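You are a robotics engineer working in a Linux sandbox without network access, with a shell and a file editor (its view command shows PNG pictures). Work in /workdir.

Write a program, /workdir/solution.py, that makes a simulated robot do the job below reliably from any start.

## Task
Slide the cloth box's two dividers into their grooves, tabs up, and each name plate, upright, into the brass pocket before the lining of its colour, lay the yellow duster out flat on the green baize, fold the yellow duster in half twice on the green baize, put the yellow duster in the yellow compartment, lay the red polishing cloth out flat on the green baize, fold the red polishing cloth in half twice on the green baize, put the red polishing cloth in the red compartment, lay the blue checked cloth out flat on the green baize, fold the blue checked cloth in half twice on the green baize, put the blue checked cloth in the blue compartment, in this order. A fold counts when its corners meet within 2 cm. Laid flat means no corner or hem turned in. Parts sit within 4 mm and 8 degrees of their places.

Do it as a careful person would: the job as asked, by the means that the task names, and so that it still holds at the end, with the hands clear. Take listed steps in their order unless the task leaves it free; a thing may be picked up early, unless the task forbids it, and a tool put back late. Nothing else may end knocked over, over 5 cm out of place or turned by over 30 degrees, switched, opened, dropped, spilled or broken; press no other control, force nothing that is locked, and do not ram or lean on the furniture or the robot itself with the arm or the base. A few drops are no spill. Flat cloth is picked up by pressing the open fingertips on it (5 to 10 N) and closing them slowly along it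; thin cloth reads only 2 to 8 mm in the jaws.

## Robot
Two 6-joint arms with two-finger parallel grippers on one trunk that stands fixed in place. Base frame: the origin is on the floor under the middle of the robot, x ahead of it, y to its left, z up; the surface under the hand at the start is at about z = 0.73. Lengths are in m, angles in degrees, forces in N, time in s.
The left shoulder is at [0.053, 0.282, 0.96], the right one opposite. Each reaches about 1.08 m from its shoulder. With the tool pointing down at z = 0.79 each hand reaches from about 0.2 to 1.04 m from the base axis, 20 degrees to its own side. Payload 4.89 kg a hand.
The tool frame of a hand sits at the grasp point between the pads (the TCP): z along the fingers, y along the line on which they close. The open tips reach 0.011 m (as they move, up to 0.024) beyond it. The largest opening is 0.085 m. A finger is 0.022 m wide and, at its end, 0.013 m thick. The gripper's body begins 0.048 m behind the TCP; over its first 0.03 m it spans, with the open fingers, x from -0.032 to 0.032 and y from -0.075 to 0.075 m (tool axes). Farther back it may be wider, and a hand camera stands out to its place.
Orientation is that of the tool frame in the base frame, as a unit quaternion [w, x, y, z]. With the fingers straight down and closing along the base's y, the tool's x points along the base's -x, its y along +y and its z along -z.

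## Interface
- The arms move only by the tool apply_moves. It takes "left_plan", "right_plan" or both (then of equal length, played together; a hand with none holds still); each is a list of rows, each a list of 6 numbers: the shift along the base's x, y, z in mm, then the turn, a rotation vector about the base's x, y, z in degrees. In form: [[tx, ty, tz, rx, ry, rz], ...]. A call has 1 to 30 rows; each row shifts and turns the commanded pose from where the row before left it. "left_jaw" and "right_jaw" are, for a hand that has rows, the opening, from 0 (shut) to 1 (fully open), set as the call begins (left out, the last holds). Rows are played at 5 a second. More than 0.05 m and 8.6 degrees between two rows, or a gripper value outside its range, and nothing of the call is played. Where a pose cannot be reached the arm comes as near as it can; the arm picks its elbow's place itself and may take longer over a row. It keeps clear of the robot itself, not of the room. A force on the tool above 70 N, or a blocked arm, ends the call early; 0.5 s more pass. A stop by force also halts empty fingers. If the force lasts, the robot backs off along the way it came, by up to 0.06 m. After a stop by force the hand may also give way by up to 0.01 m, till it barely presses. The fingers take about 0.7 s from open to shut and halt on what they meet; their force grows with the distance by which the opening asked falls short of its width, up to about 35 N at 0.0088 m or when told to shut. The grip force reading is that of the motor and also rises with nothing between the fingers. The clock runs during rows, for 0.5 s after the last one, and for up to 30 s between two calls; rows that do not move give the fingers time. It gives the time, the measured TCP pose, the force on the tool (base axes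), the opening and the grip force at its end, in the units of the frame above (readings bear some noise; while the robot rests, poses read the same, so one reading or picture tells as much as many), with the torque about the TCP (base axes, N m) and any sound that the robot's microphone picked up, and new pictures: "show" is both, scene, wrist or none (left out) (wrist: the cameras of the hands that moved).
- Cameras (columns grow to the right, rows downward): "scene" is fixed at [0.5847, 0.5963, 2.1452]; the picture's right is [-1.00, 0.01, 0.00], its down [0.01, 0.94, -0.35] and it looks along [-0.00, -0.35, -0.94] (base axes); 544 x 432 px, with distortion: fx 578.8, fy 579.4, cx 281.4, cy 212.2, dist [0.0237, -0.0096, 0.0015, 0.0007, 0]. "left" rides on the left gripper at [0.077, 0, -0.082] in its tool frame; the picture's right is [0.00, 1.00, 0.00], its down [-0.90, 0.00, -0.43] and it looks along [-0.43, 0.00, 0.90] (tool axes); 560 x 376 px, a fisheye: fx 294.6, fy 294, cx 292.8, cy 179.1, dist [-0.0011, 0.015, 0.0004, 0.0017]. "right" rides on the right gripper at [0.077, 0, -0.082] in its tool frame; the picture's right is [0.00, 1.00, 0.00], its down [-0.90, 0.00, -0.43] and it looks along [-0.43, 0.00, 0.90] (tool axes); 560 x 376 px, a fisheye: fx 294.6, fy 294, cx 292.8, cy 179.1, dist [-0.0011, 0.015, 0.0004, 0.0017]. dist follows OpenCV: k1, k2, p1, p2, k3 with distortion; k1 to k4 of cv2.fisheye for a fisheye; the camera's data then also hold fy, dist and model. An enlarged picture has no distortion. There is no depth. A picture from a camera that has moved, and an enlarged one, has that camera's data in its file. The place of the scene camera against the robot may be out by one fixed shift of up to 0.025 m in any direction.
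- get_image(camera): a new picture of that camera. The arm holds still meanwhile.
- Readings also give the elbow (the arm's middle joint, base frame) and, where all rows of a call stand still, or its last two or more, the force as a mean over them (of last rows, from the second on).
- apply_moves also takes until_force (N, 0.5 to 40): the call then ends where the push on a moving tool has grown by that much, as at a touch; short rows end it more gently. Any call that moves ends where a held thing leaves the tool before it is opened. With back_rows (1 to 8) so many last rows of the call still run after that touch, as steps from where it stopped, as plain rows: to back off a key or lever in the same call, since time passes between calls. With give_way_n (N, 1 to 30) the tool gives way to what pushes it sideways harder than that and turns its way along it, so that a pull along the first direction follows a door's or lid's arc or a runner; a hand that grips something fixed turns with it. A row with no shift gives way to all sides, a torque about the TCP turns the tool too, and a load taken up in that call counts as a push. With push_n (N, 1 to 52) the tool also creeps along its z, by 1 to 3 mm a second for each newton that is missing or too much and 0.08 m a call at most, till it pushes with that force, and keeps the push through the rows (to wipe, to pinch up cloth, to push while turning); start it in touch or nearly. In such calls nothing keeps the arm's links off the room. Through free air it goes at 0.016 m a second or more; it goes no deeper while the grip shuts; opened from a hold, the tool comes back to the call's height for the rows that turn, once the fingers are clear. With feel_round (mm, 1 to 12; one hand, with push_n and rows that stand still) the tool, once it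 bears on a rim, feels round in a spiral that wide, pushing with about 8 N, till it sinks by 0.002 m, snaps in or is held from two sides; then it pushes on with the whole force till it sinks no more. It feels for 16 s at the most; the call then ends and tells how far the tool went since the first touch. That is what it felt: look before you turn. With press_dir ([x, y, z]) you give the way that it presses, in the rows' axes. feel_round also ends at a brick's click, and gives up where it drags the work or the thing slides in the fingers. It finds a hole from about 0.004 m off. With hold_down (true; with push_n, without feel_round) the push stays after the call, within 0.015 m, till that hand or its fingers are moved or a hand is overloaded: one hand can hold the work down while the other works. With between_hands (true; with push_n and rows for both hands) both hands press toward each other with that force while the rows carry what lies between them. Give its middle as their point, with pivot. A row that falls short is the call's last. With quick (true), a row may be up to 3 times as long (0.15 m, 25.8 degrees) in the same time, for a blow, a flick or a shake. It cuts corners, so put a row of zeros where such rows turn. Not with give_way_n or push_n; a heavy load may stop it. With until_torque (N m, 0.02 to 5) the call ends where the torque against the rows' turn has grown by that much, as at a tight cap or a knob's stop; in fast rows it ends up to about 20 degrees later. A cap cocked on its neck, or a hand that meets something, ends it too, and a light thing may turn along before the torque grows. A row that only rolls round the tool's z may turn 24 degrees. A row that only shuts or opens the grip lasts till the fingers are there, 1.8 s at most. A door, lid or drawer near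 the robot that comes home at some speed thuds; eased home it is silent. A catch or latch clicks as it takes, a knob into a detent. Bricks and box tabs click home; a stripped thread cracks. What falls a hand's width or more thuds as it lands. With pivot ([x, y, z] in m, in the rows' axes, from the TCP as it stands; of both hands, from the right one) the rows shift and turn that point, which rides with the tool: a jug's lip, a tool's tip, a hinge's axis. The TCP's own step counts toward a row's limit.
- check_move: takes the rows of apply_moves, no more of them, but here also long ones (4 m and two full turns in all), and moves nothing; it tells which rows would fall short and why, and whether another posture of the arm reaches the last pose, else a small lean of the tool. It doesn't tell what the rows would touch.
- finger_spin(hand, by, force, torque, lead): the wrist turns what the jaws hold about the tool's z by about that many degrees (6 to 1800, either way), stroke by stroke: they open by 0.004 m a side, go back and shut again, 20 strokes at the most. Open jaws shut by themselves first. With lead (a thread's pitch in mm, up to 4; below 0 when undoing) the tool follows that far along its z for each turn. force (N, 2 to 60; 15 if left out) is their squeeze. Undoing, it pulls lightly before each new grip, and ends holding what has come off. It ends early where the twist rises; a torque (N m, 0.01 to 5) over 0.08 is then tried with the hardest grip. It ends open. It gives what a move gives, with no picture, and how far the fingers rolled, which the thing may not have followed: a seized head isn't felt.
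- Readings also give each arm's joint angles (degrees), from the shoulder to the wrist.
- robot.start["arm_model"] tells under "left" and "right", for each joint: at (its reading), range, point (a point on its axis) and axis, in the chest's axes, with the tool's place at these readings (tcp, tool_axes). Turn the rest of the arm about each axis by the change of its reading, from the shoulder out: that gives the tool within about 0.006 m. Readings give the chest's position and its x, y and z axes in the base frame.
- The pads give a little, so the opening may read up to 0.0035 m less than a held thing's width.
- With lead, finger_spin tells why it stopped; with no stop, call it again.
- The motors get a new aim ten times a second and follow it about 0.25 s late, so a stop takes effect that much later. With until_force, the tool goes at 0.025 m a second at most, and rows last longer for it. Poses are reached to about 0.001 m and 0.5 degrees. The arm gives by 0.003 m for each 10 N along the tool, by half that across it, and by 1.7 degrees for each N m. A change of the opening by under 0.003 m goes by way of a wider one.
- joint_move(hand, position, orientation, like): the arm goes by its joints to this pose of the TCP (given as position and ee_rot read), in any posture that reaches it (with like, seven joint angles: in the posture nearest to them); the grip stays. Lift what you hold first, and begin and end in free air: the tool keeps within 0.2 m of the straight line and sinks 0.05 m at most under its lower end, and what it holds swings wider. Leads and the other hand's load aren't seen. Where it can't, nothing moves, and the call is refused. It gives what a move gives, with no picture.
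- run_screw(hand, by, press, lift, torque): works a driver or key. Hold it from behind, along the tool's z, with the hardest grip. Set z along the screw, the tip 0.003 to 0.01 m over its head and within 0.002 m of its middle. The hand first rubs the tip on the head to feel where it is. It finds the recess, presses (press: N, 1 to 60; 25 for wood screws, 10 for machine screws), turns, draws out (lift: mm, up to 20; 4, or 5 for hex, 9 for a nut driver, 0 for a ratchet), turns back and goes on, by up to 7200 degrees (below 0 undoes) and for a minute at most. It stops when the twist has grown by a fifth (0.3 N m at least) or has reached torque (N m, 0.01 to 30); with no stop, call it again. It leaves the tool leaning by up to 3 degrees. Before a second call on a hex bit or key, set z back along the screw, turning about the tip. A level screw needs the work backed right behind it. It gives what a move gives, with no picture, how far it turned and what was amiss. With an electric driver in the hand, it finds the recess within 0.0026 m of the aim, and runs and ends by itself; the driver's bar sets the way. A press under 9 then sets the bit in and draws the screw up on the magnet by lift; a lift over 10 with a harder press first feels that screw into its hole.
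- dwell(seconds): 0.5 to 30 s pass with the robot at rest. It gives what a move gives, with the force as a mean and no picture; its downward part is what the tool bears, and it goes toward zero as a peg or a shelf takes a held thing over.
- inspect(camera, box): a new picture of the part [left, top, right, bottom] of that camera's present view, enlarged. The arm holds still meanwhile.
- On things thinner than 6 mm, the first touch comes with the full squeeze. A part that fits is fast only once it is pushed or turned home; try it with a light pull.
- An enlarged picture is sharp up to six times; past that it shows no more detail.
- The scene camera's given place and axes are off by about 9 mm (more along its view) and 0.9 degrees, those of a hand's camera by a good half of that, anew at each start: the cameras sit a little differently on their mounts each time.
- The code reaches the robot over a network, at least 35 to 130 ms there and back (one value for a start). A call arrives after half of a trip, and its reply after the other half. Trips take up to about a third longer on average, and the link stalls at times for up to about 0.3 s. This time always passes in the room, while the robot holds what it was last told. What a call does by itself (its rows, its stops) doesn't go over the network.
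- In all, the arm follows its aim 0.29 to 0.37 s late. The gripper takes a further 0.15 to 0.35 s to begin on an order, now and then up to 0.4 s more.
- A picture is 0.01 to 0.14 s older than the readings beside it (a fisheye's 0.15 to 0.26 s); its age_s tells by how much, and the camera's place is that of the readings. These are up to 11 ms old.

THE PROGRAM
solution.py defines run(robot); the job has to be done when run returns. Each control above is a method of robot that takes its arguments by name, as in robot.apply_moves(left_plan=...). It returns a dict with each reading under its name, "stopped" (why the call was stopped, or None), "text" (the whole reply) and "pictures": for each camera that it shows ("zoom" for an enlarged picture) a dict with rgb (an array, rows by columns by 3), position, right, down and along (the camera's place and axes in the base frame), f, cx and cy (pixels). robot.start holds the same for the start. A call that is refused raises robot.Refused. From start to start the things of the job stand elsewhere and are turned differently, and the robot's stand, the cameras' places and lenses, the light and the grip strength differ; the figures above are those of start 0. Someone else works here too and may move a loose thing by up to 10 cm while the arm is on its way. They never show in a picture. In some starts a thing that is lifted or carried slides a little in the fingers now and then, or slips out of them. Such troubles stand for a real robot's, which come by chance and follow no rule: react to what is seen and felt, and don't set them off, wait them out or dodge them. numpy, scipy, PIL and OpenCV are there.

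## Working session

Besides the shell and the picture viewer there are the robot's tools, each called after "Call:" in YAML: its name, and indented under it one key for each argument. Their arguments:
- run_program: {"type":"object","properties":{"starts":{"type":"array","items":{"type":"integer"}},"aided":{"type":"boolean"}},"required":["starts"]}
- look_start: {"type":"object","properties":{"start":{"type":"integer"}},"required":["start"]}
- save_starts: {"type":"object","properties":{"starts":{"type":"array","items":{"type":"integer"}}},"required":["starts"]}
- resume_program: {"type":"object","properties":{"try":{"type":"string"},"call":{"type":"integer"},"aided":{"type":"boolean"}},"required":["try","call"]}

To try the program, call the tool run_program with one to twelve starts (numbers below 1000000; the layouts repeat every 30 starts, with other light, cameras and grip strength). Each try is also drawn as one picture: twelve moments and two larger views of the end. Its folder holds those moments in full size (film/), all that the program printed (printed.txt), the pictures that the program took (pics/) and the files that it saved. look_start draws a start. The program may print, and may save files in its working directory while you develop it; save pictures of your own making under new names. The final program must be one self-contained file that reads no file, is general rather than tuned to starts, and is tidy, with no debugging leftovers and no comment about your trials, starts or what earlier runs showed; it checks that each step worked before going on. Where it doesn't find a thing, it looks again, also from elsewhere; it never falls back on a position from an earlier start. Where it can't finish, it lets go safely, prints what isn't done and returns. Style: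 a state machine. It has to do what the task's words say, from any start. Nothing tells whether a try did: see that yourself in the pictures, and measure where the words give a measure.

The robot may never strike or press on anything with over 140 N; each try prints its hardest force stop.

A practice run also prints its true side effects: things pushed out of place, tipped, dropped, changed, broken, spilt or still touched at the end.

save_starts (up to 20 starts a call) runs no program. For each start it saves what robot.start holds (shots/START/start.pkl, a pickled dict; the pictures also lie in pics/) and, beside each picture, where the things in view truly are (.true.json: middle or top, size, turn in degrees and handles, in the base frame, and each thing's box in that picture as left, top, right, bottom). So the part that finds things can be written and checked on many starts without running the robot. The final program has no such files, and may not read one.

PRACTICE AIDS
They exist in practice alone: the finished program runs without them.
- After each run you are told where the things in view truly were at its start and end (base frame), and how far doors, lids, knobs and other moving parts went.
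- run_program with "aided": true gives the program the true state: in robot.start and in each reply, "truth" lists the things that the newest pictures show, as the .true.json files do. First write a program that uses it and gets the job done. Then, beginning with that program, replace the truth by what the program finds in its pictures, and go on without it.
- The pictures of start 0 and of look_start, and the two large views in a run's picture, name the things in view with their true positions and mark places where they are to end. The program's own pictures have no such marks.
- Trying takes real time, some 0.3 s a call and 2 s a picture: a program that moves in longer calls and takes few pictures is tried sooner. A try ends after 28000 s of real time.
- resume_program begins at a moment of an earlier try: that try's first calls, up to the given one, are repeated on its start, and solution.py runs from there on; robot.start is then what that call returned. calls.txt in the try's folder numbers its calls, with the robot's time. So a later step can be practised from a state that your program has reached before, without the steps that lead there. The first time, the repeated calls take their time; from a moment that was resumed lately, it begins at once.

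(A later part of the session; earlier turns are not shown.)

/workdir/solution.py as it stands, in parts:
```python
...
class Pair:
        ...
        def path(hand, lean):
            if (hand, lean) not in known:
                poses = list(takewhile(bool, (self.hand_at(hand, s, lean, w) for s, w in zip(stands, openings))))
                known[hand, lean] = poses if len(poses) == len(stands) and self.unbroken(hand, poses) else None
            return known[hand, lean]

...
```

View /workdir/v/end1.png

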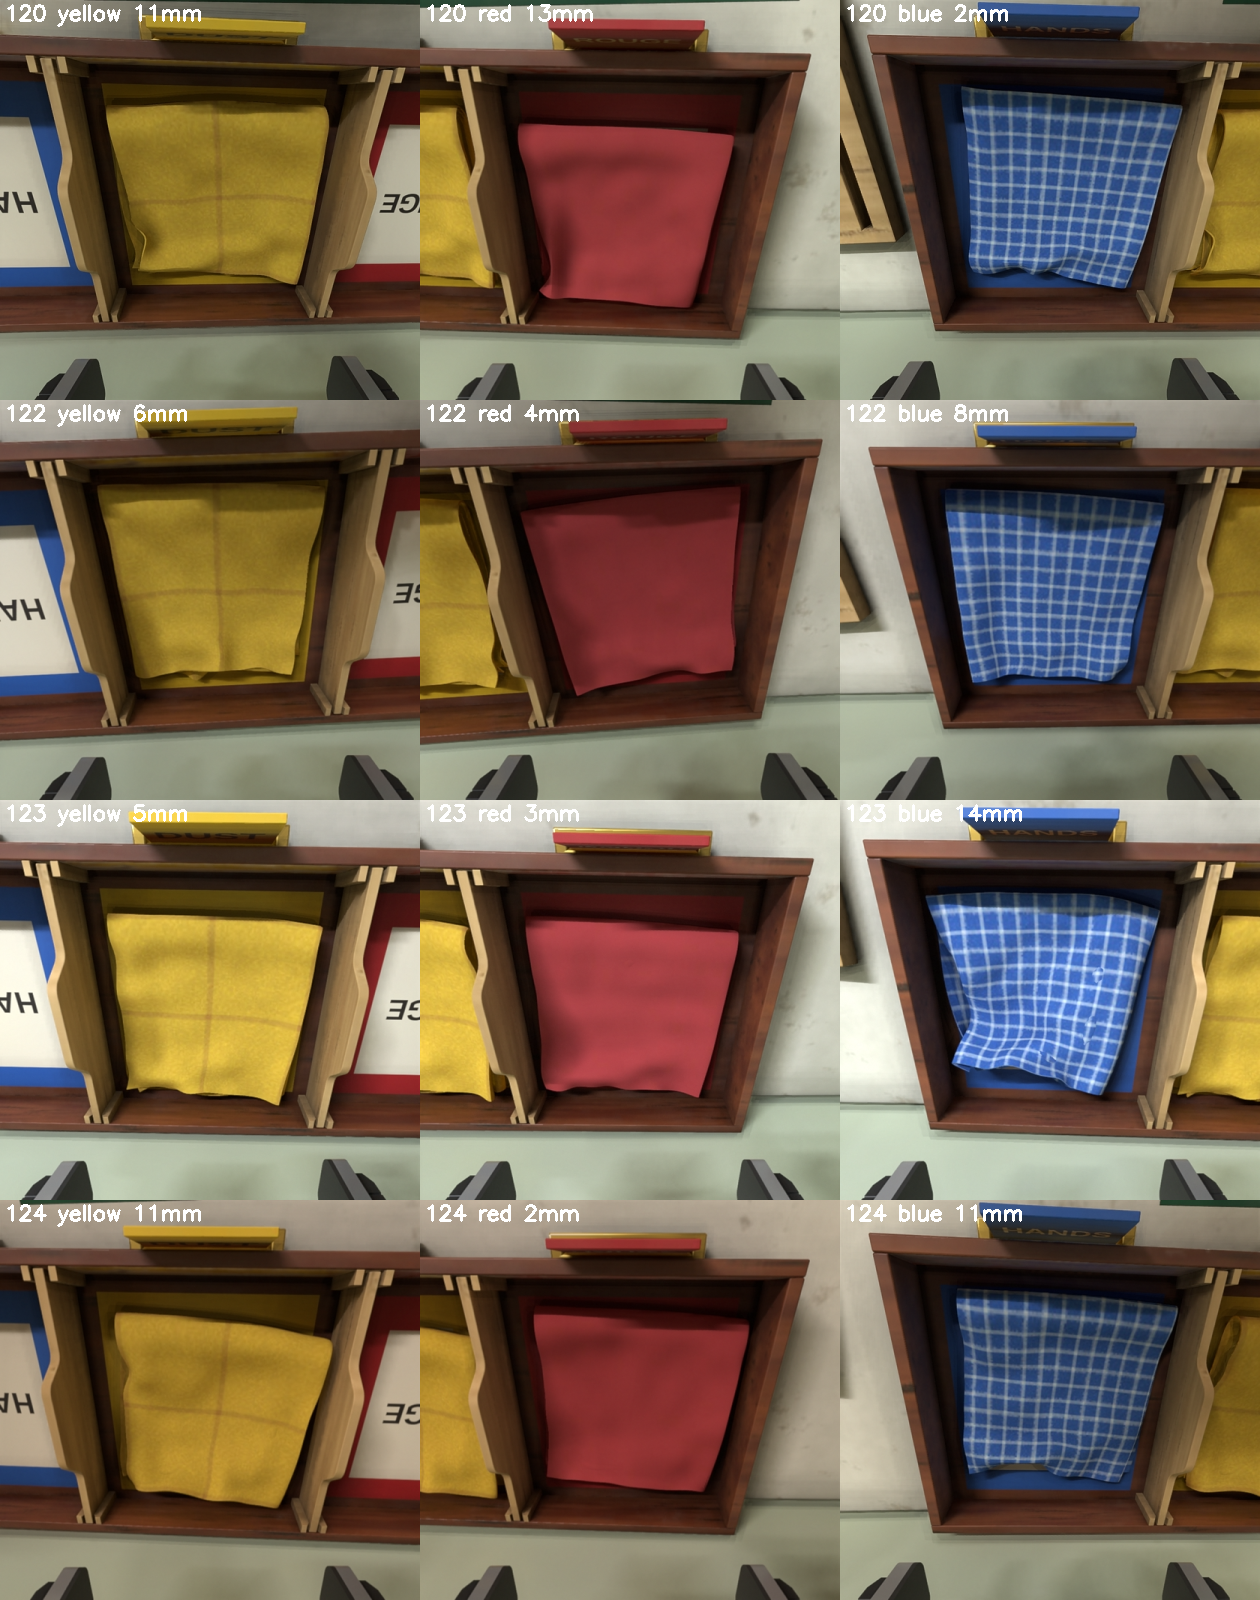

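View /workdir/v/end2.png

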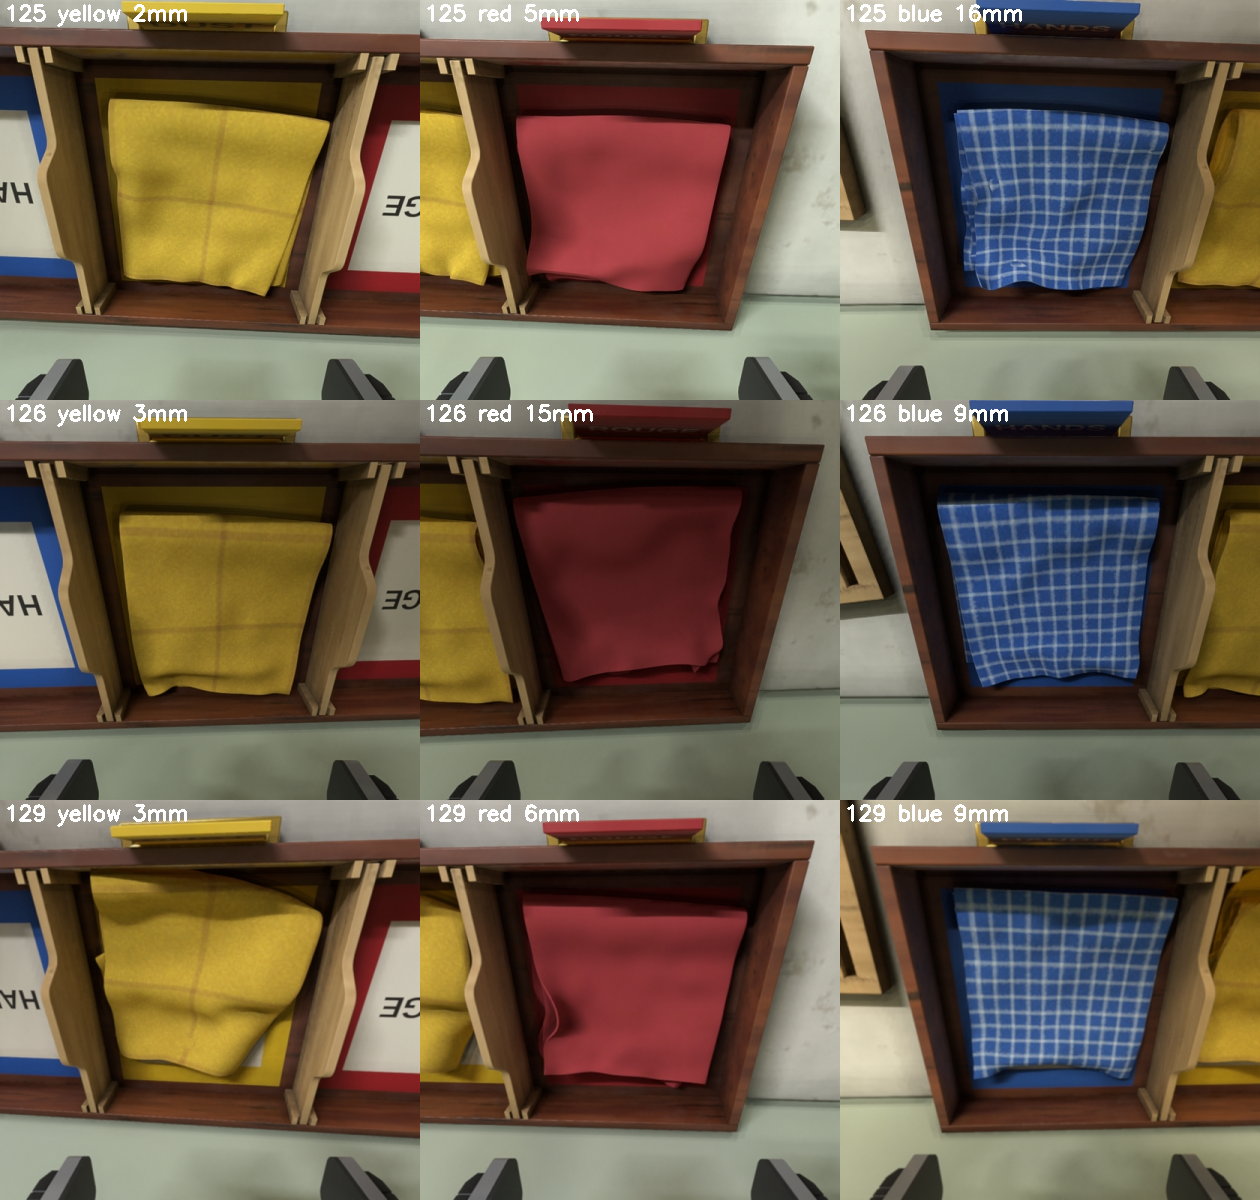

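View /workdir/v/end3.png

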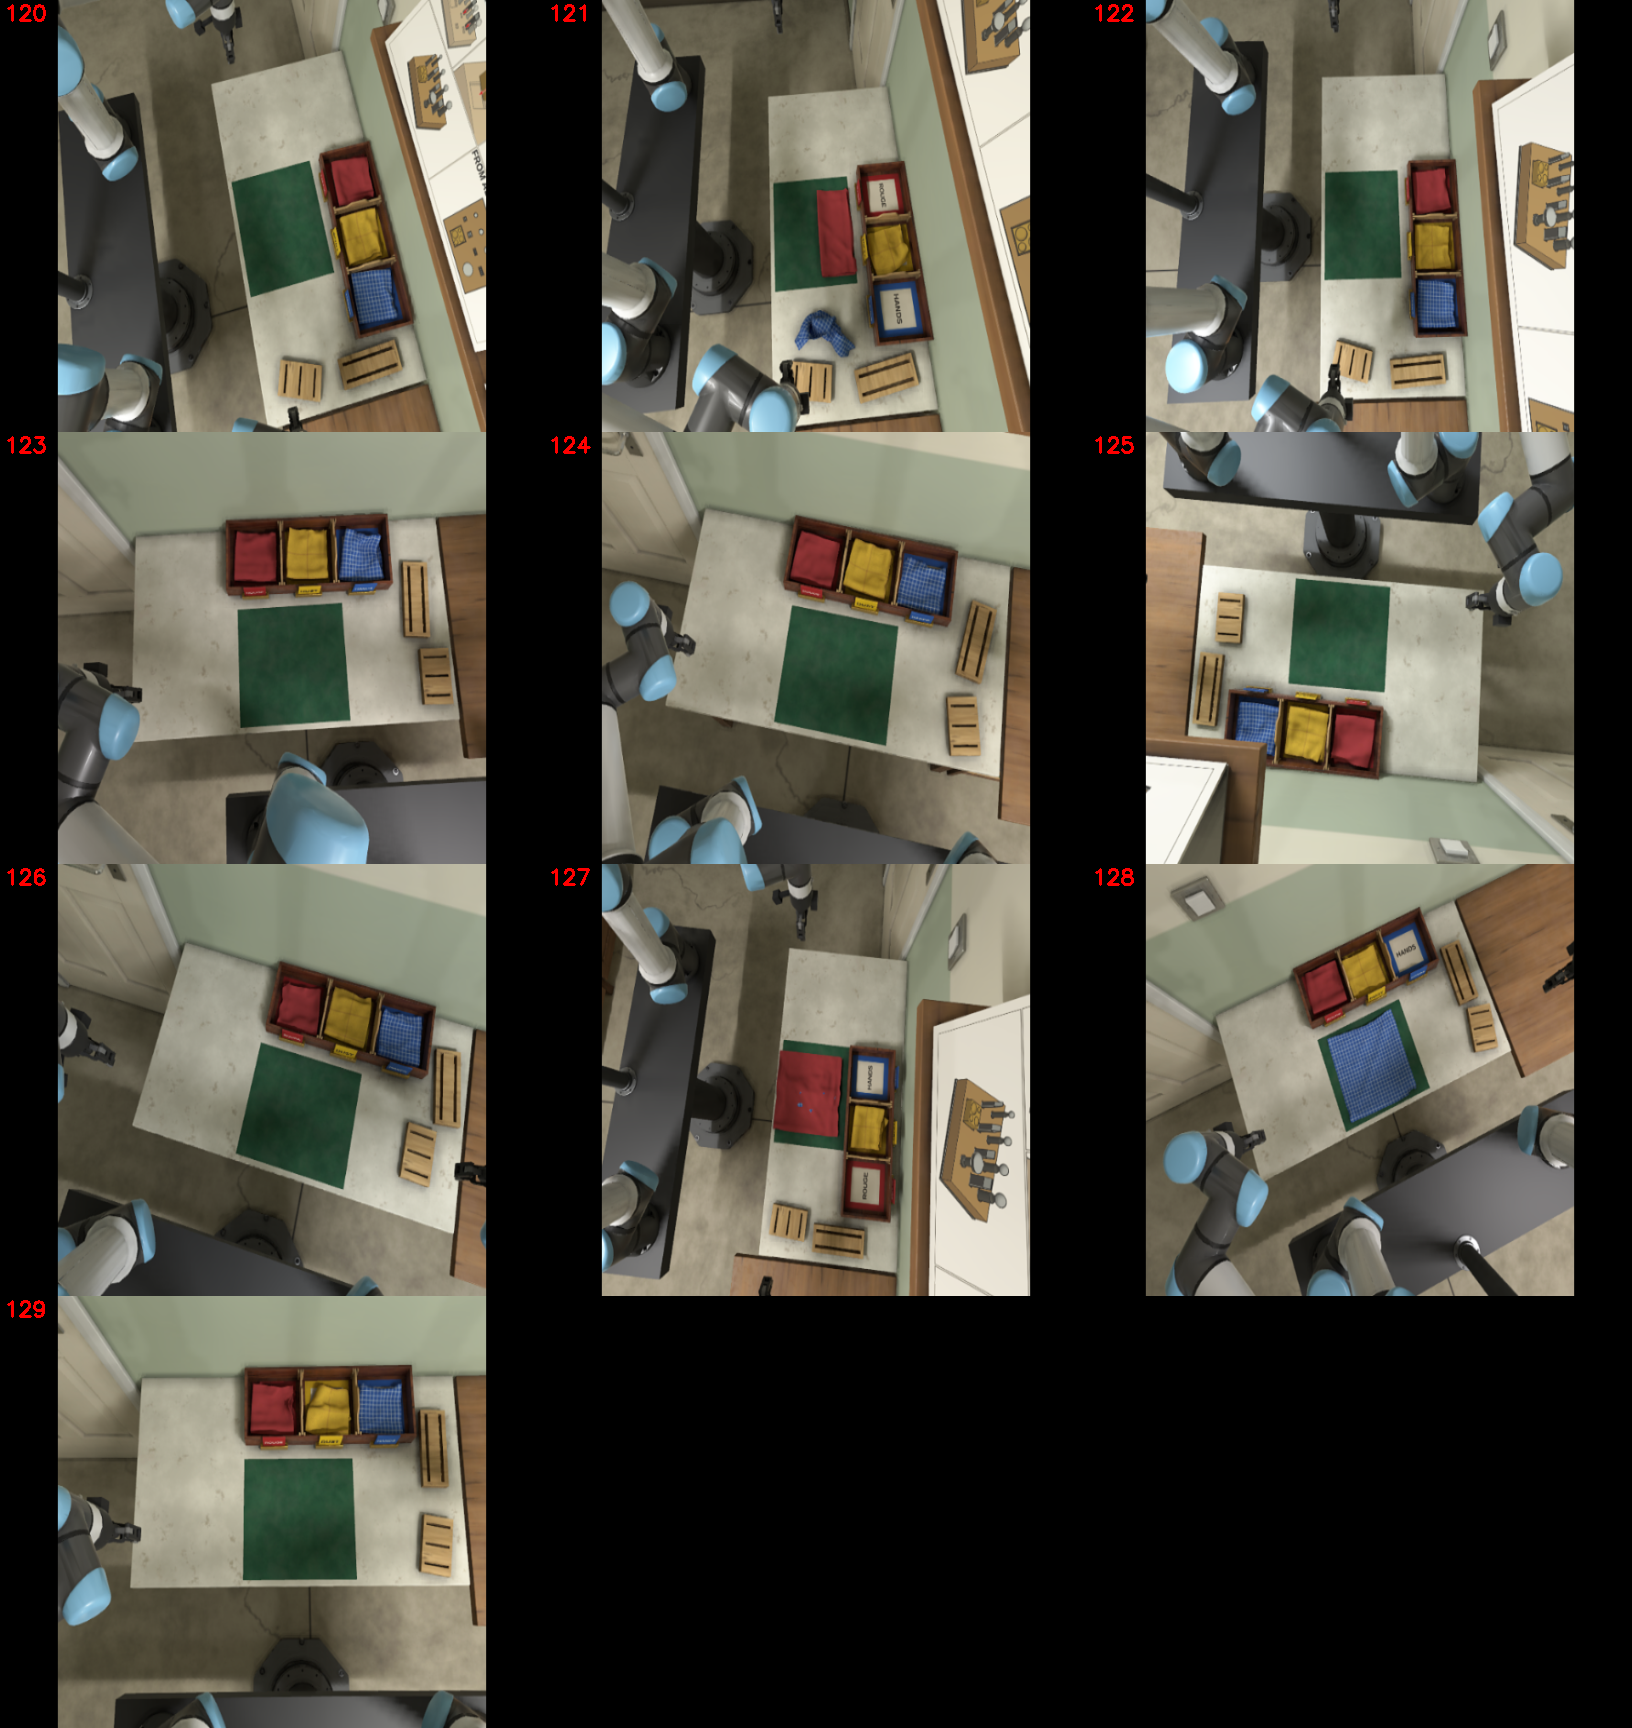

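```bash
cd /workdir; timeout 30 python3 - <<'E'
import glob,cv2,numpy as np,os
d='runs/039_start129'
z=sorted(glob.glob(d+'/pics/*.png'),key=lambda f:int(os.path.basename(f).split('_')[0]))
T=[float(l.split()[1]) for l in open(d+'/calls.txt') if 'inspect' in l or 'get_image' in l]
print(len(z),len(T)); off=len(z)-len(T)
S=[(t,z[k+off]) for k,t in enumerate(T) if 165<t<235 and 0<=k+off<len(z)]
S=[S[i] for i in np.linspace(0,len(S)-1,12).astype(int)]
f=[cv2.putText(cv2.resize(cv2.imread(p),(420,290)),f'{t:.0f}',(4,20),0,0.7,(0,0,255),2) for t,p in S]
cv2.imwrite('v/end4.png',np.vstack([np.hstack(f[i:i+4]) for i in (0,4,8)]))
E
python3 -c "import solution; print(solution.MOST_TIME, callable(solution.run))"; grep -c "dbg\|DBG\|open(" solution.py; grep -n "[^_]open(" solution.py | head -3
```

```text
176 173
26000 True
3
```

View /workdir/v/end4.png

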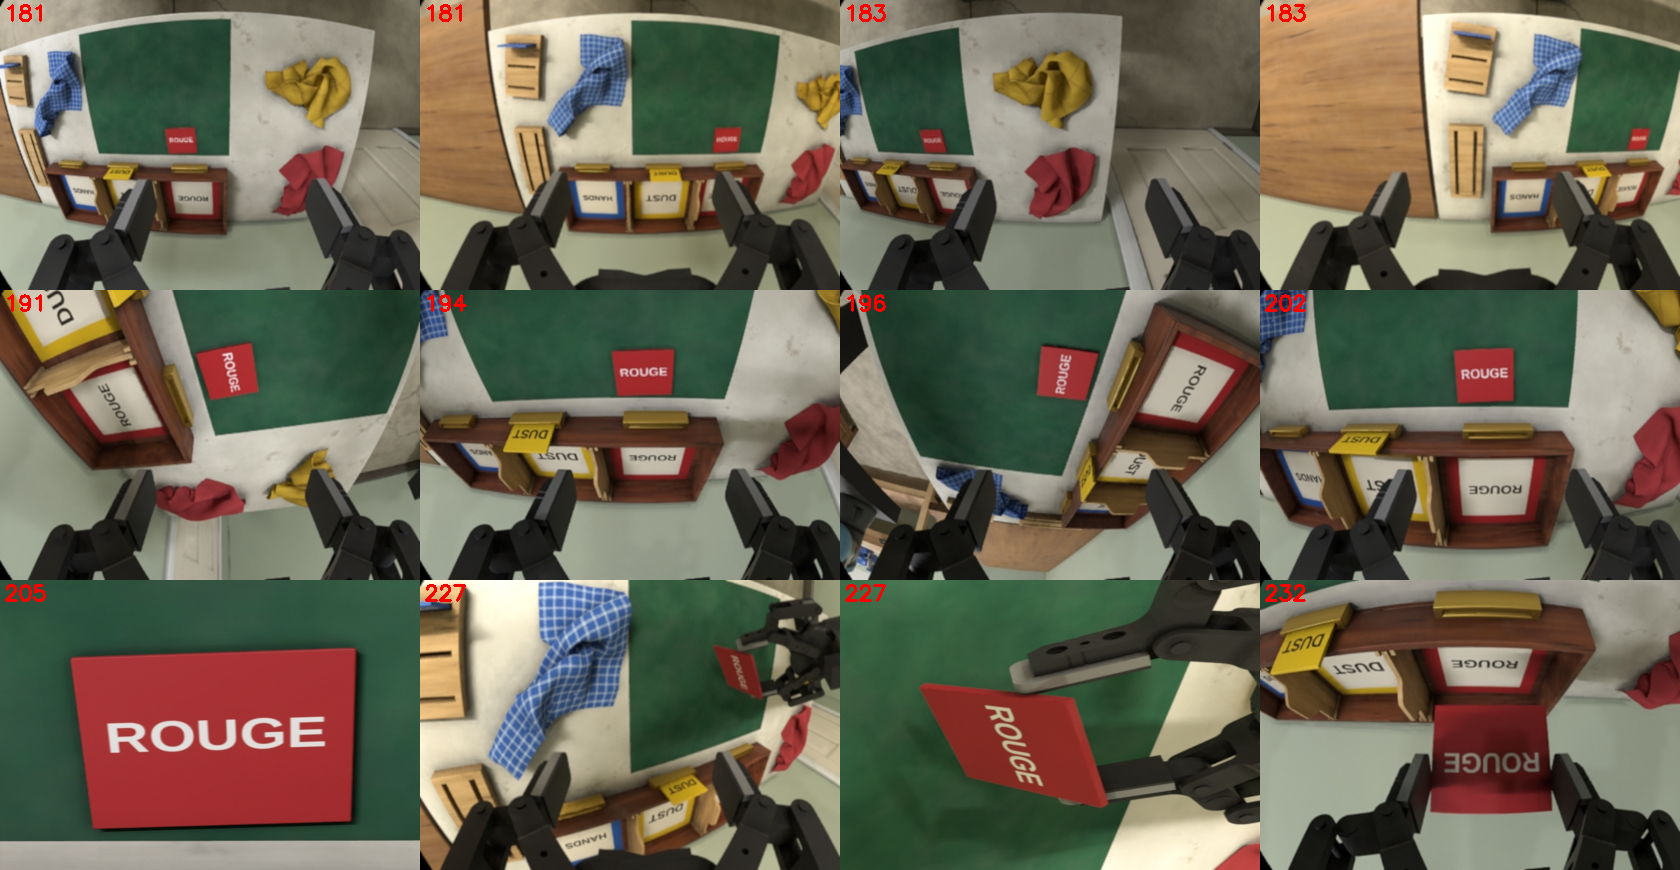

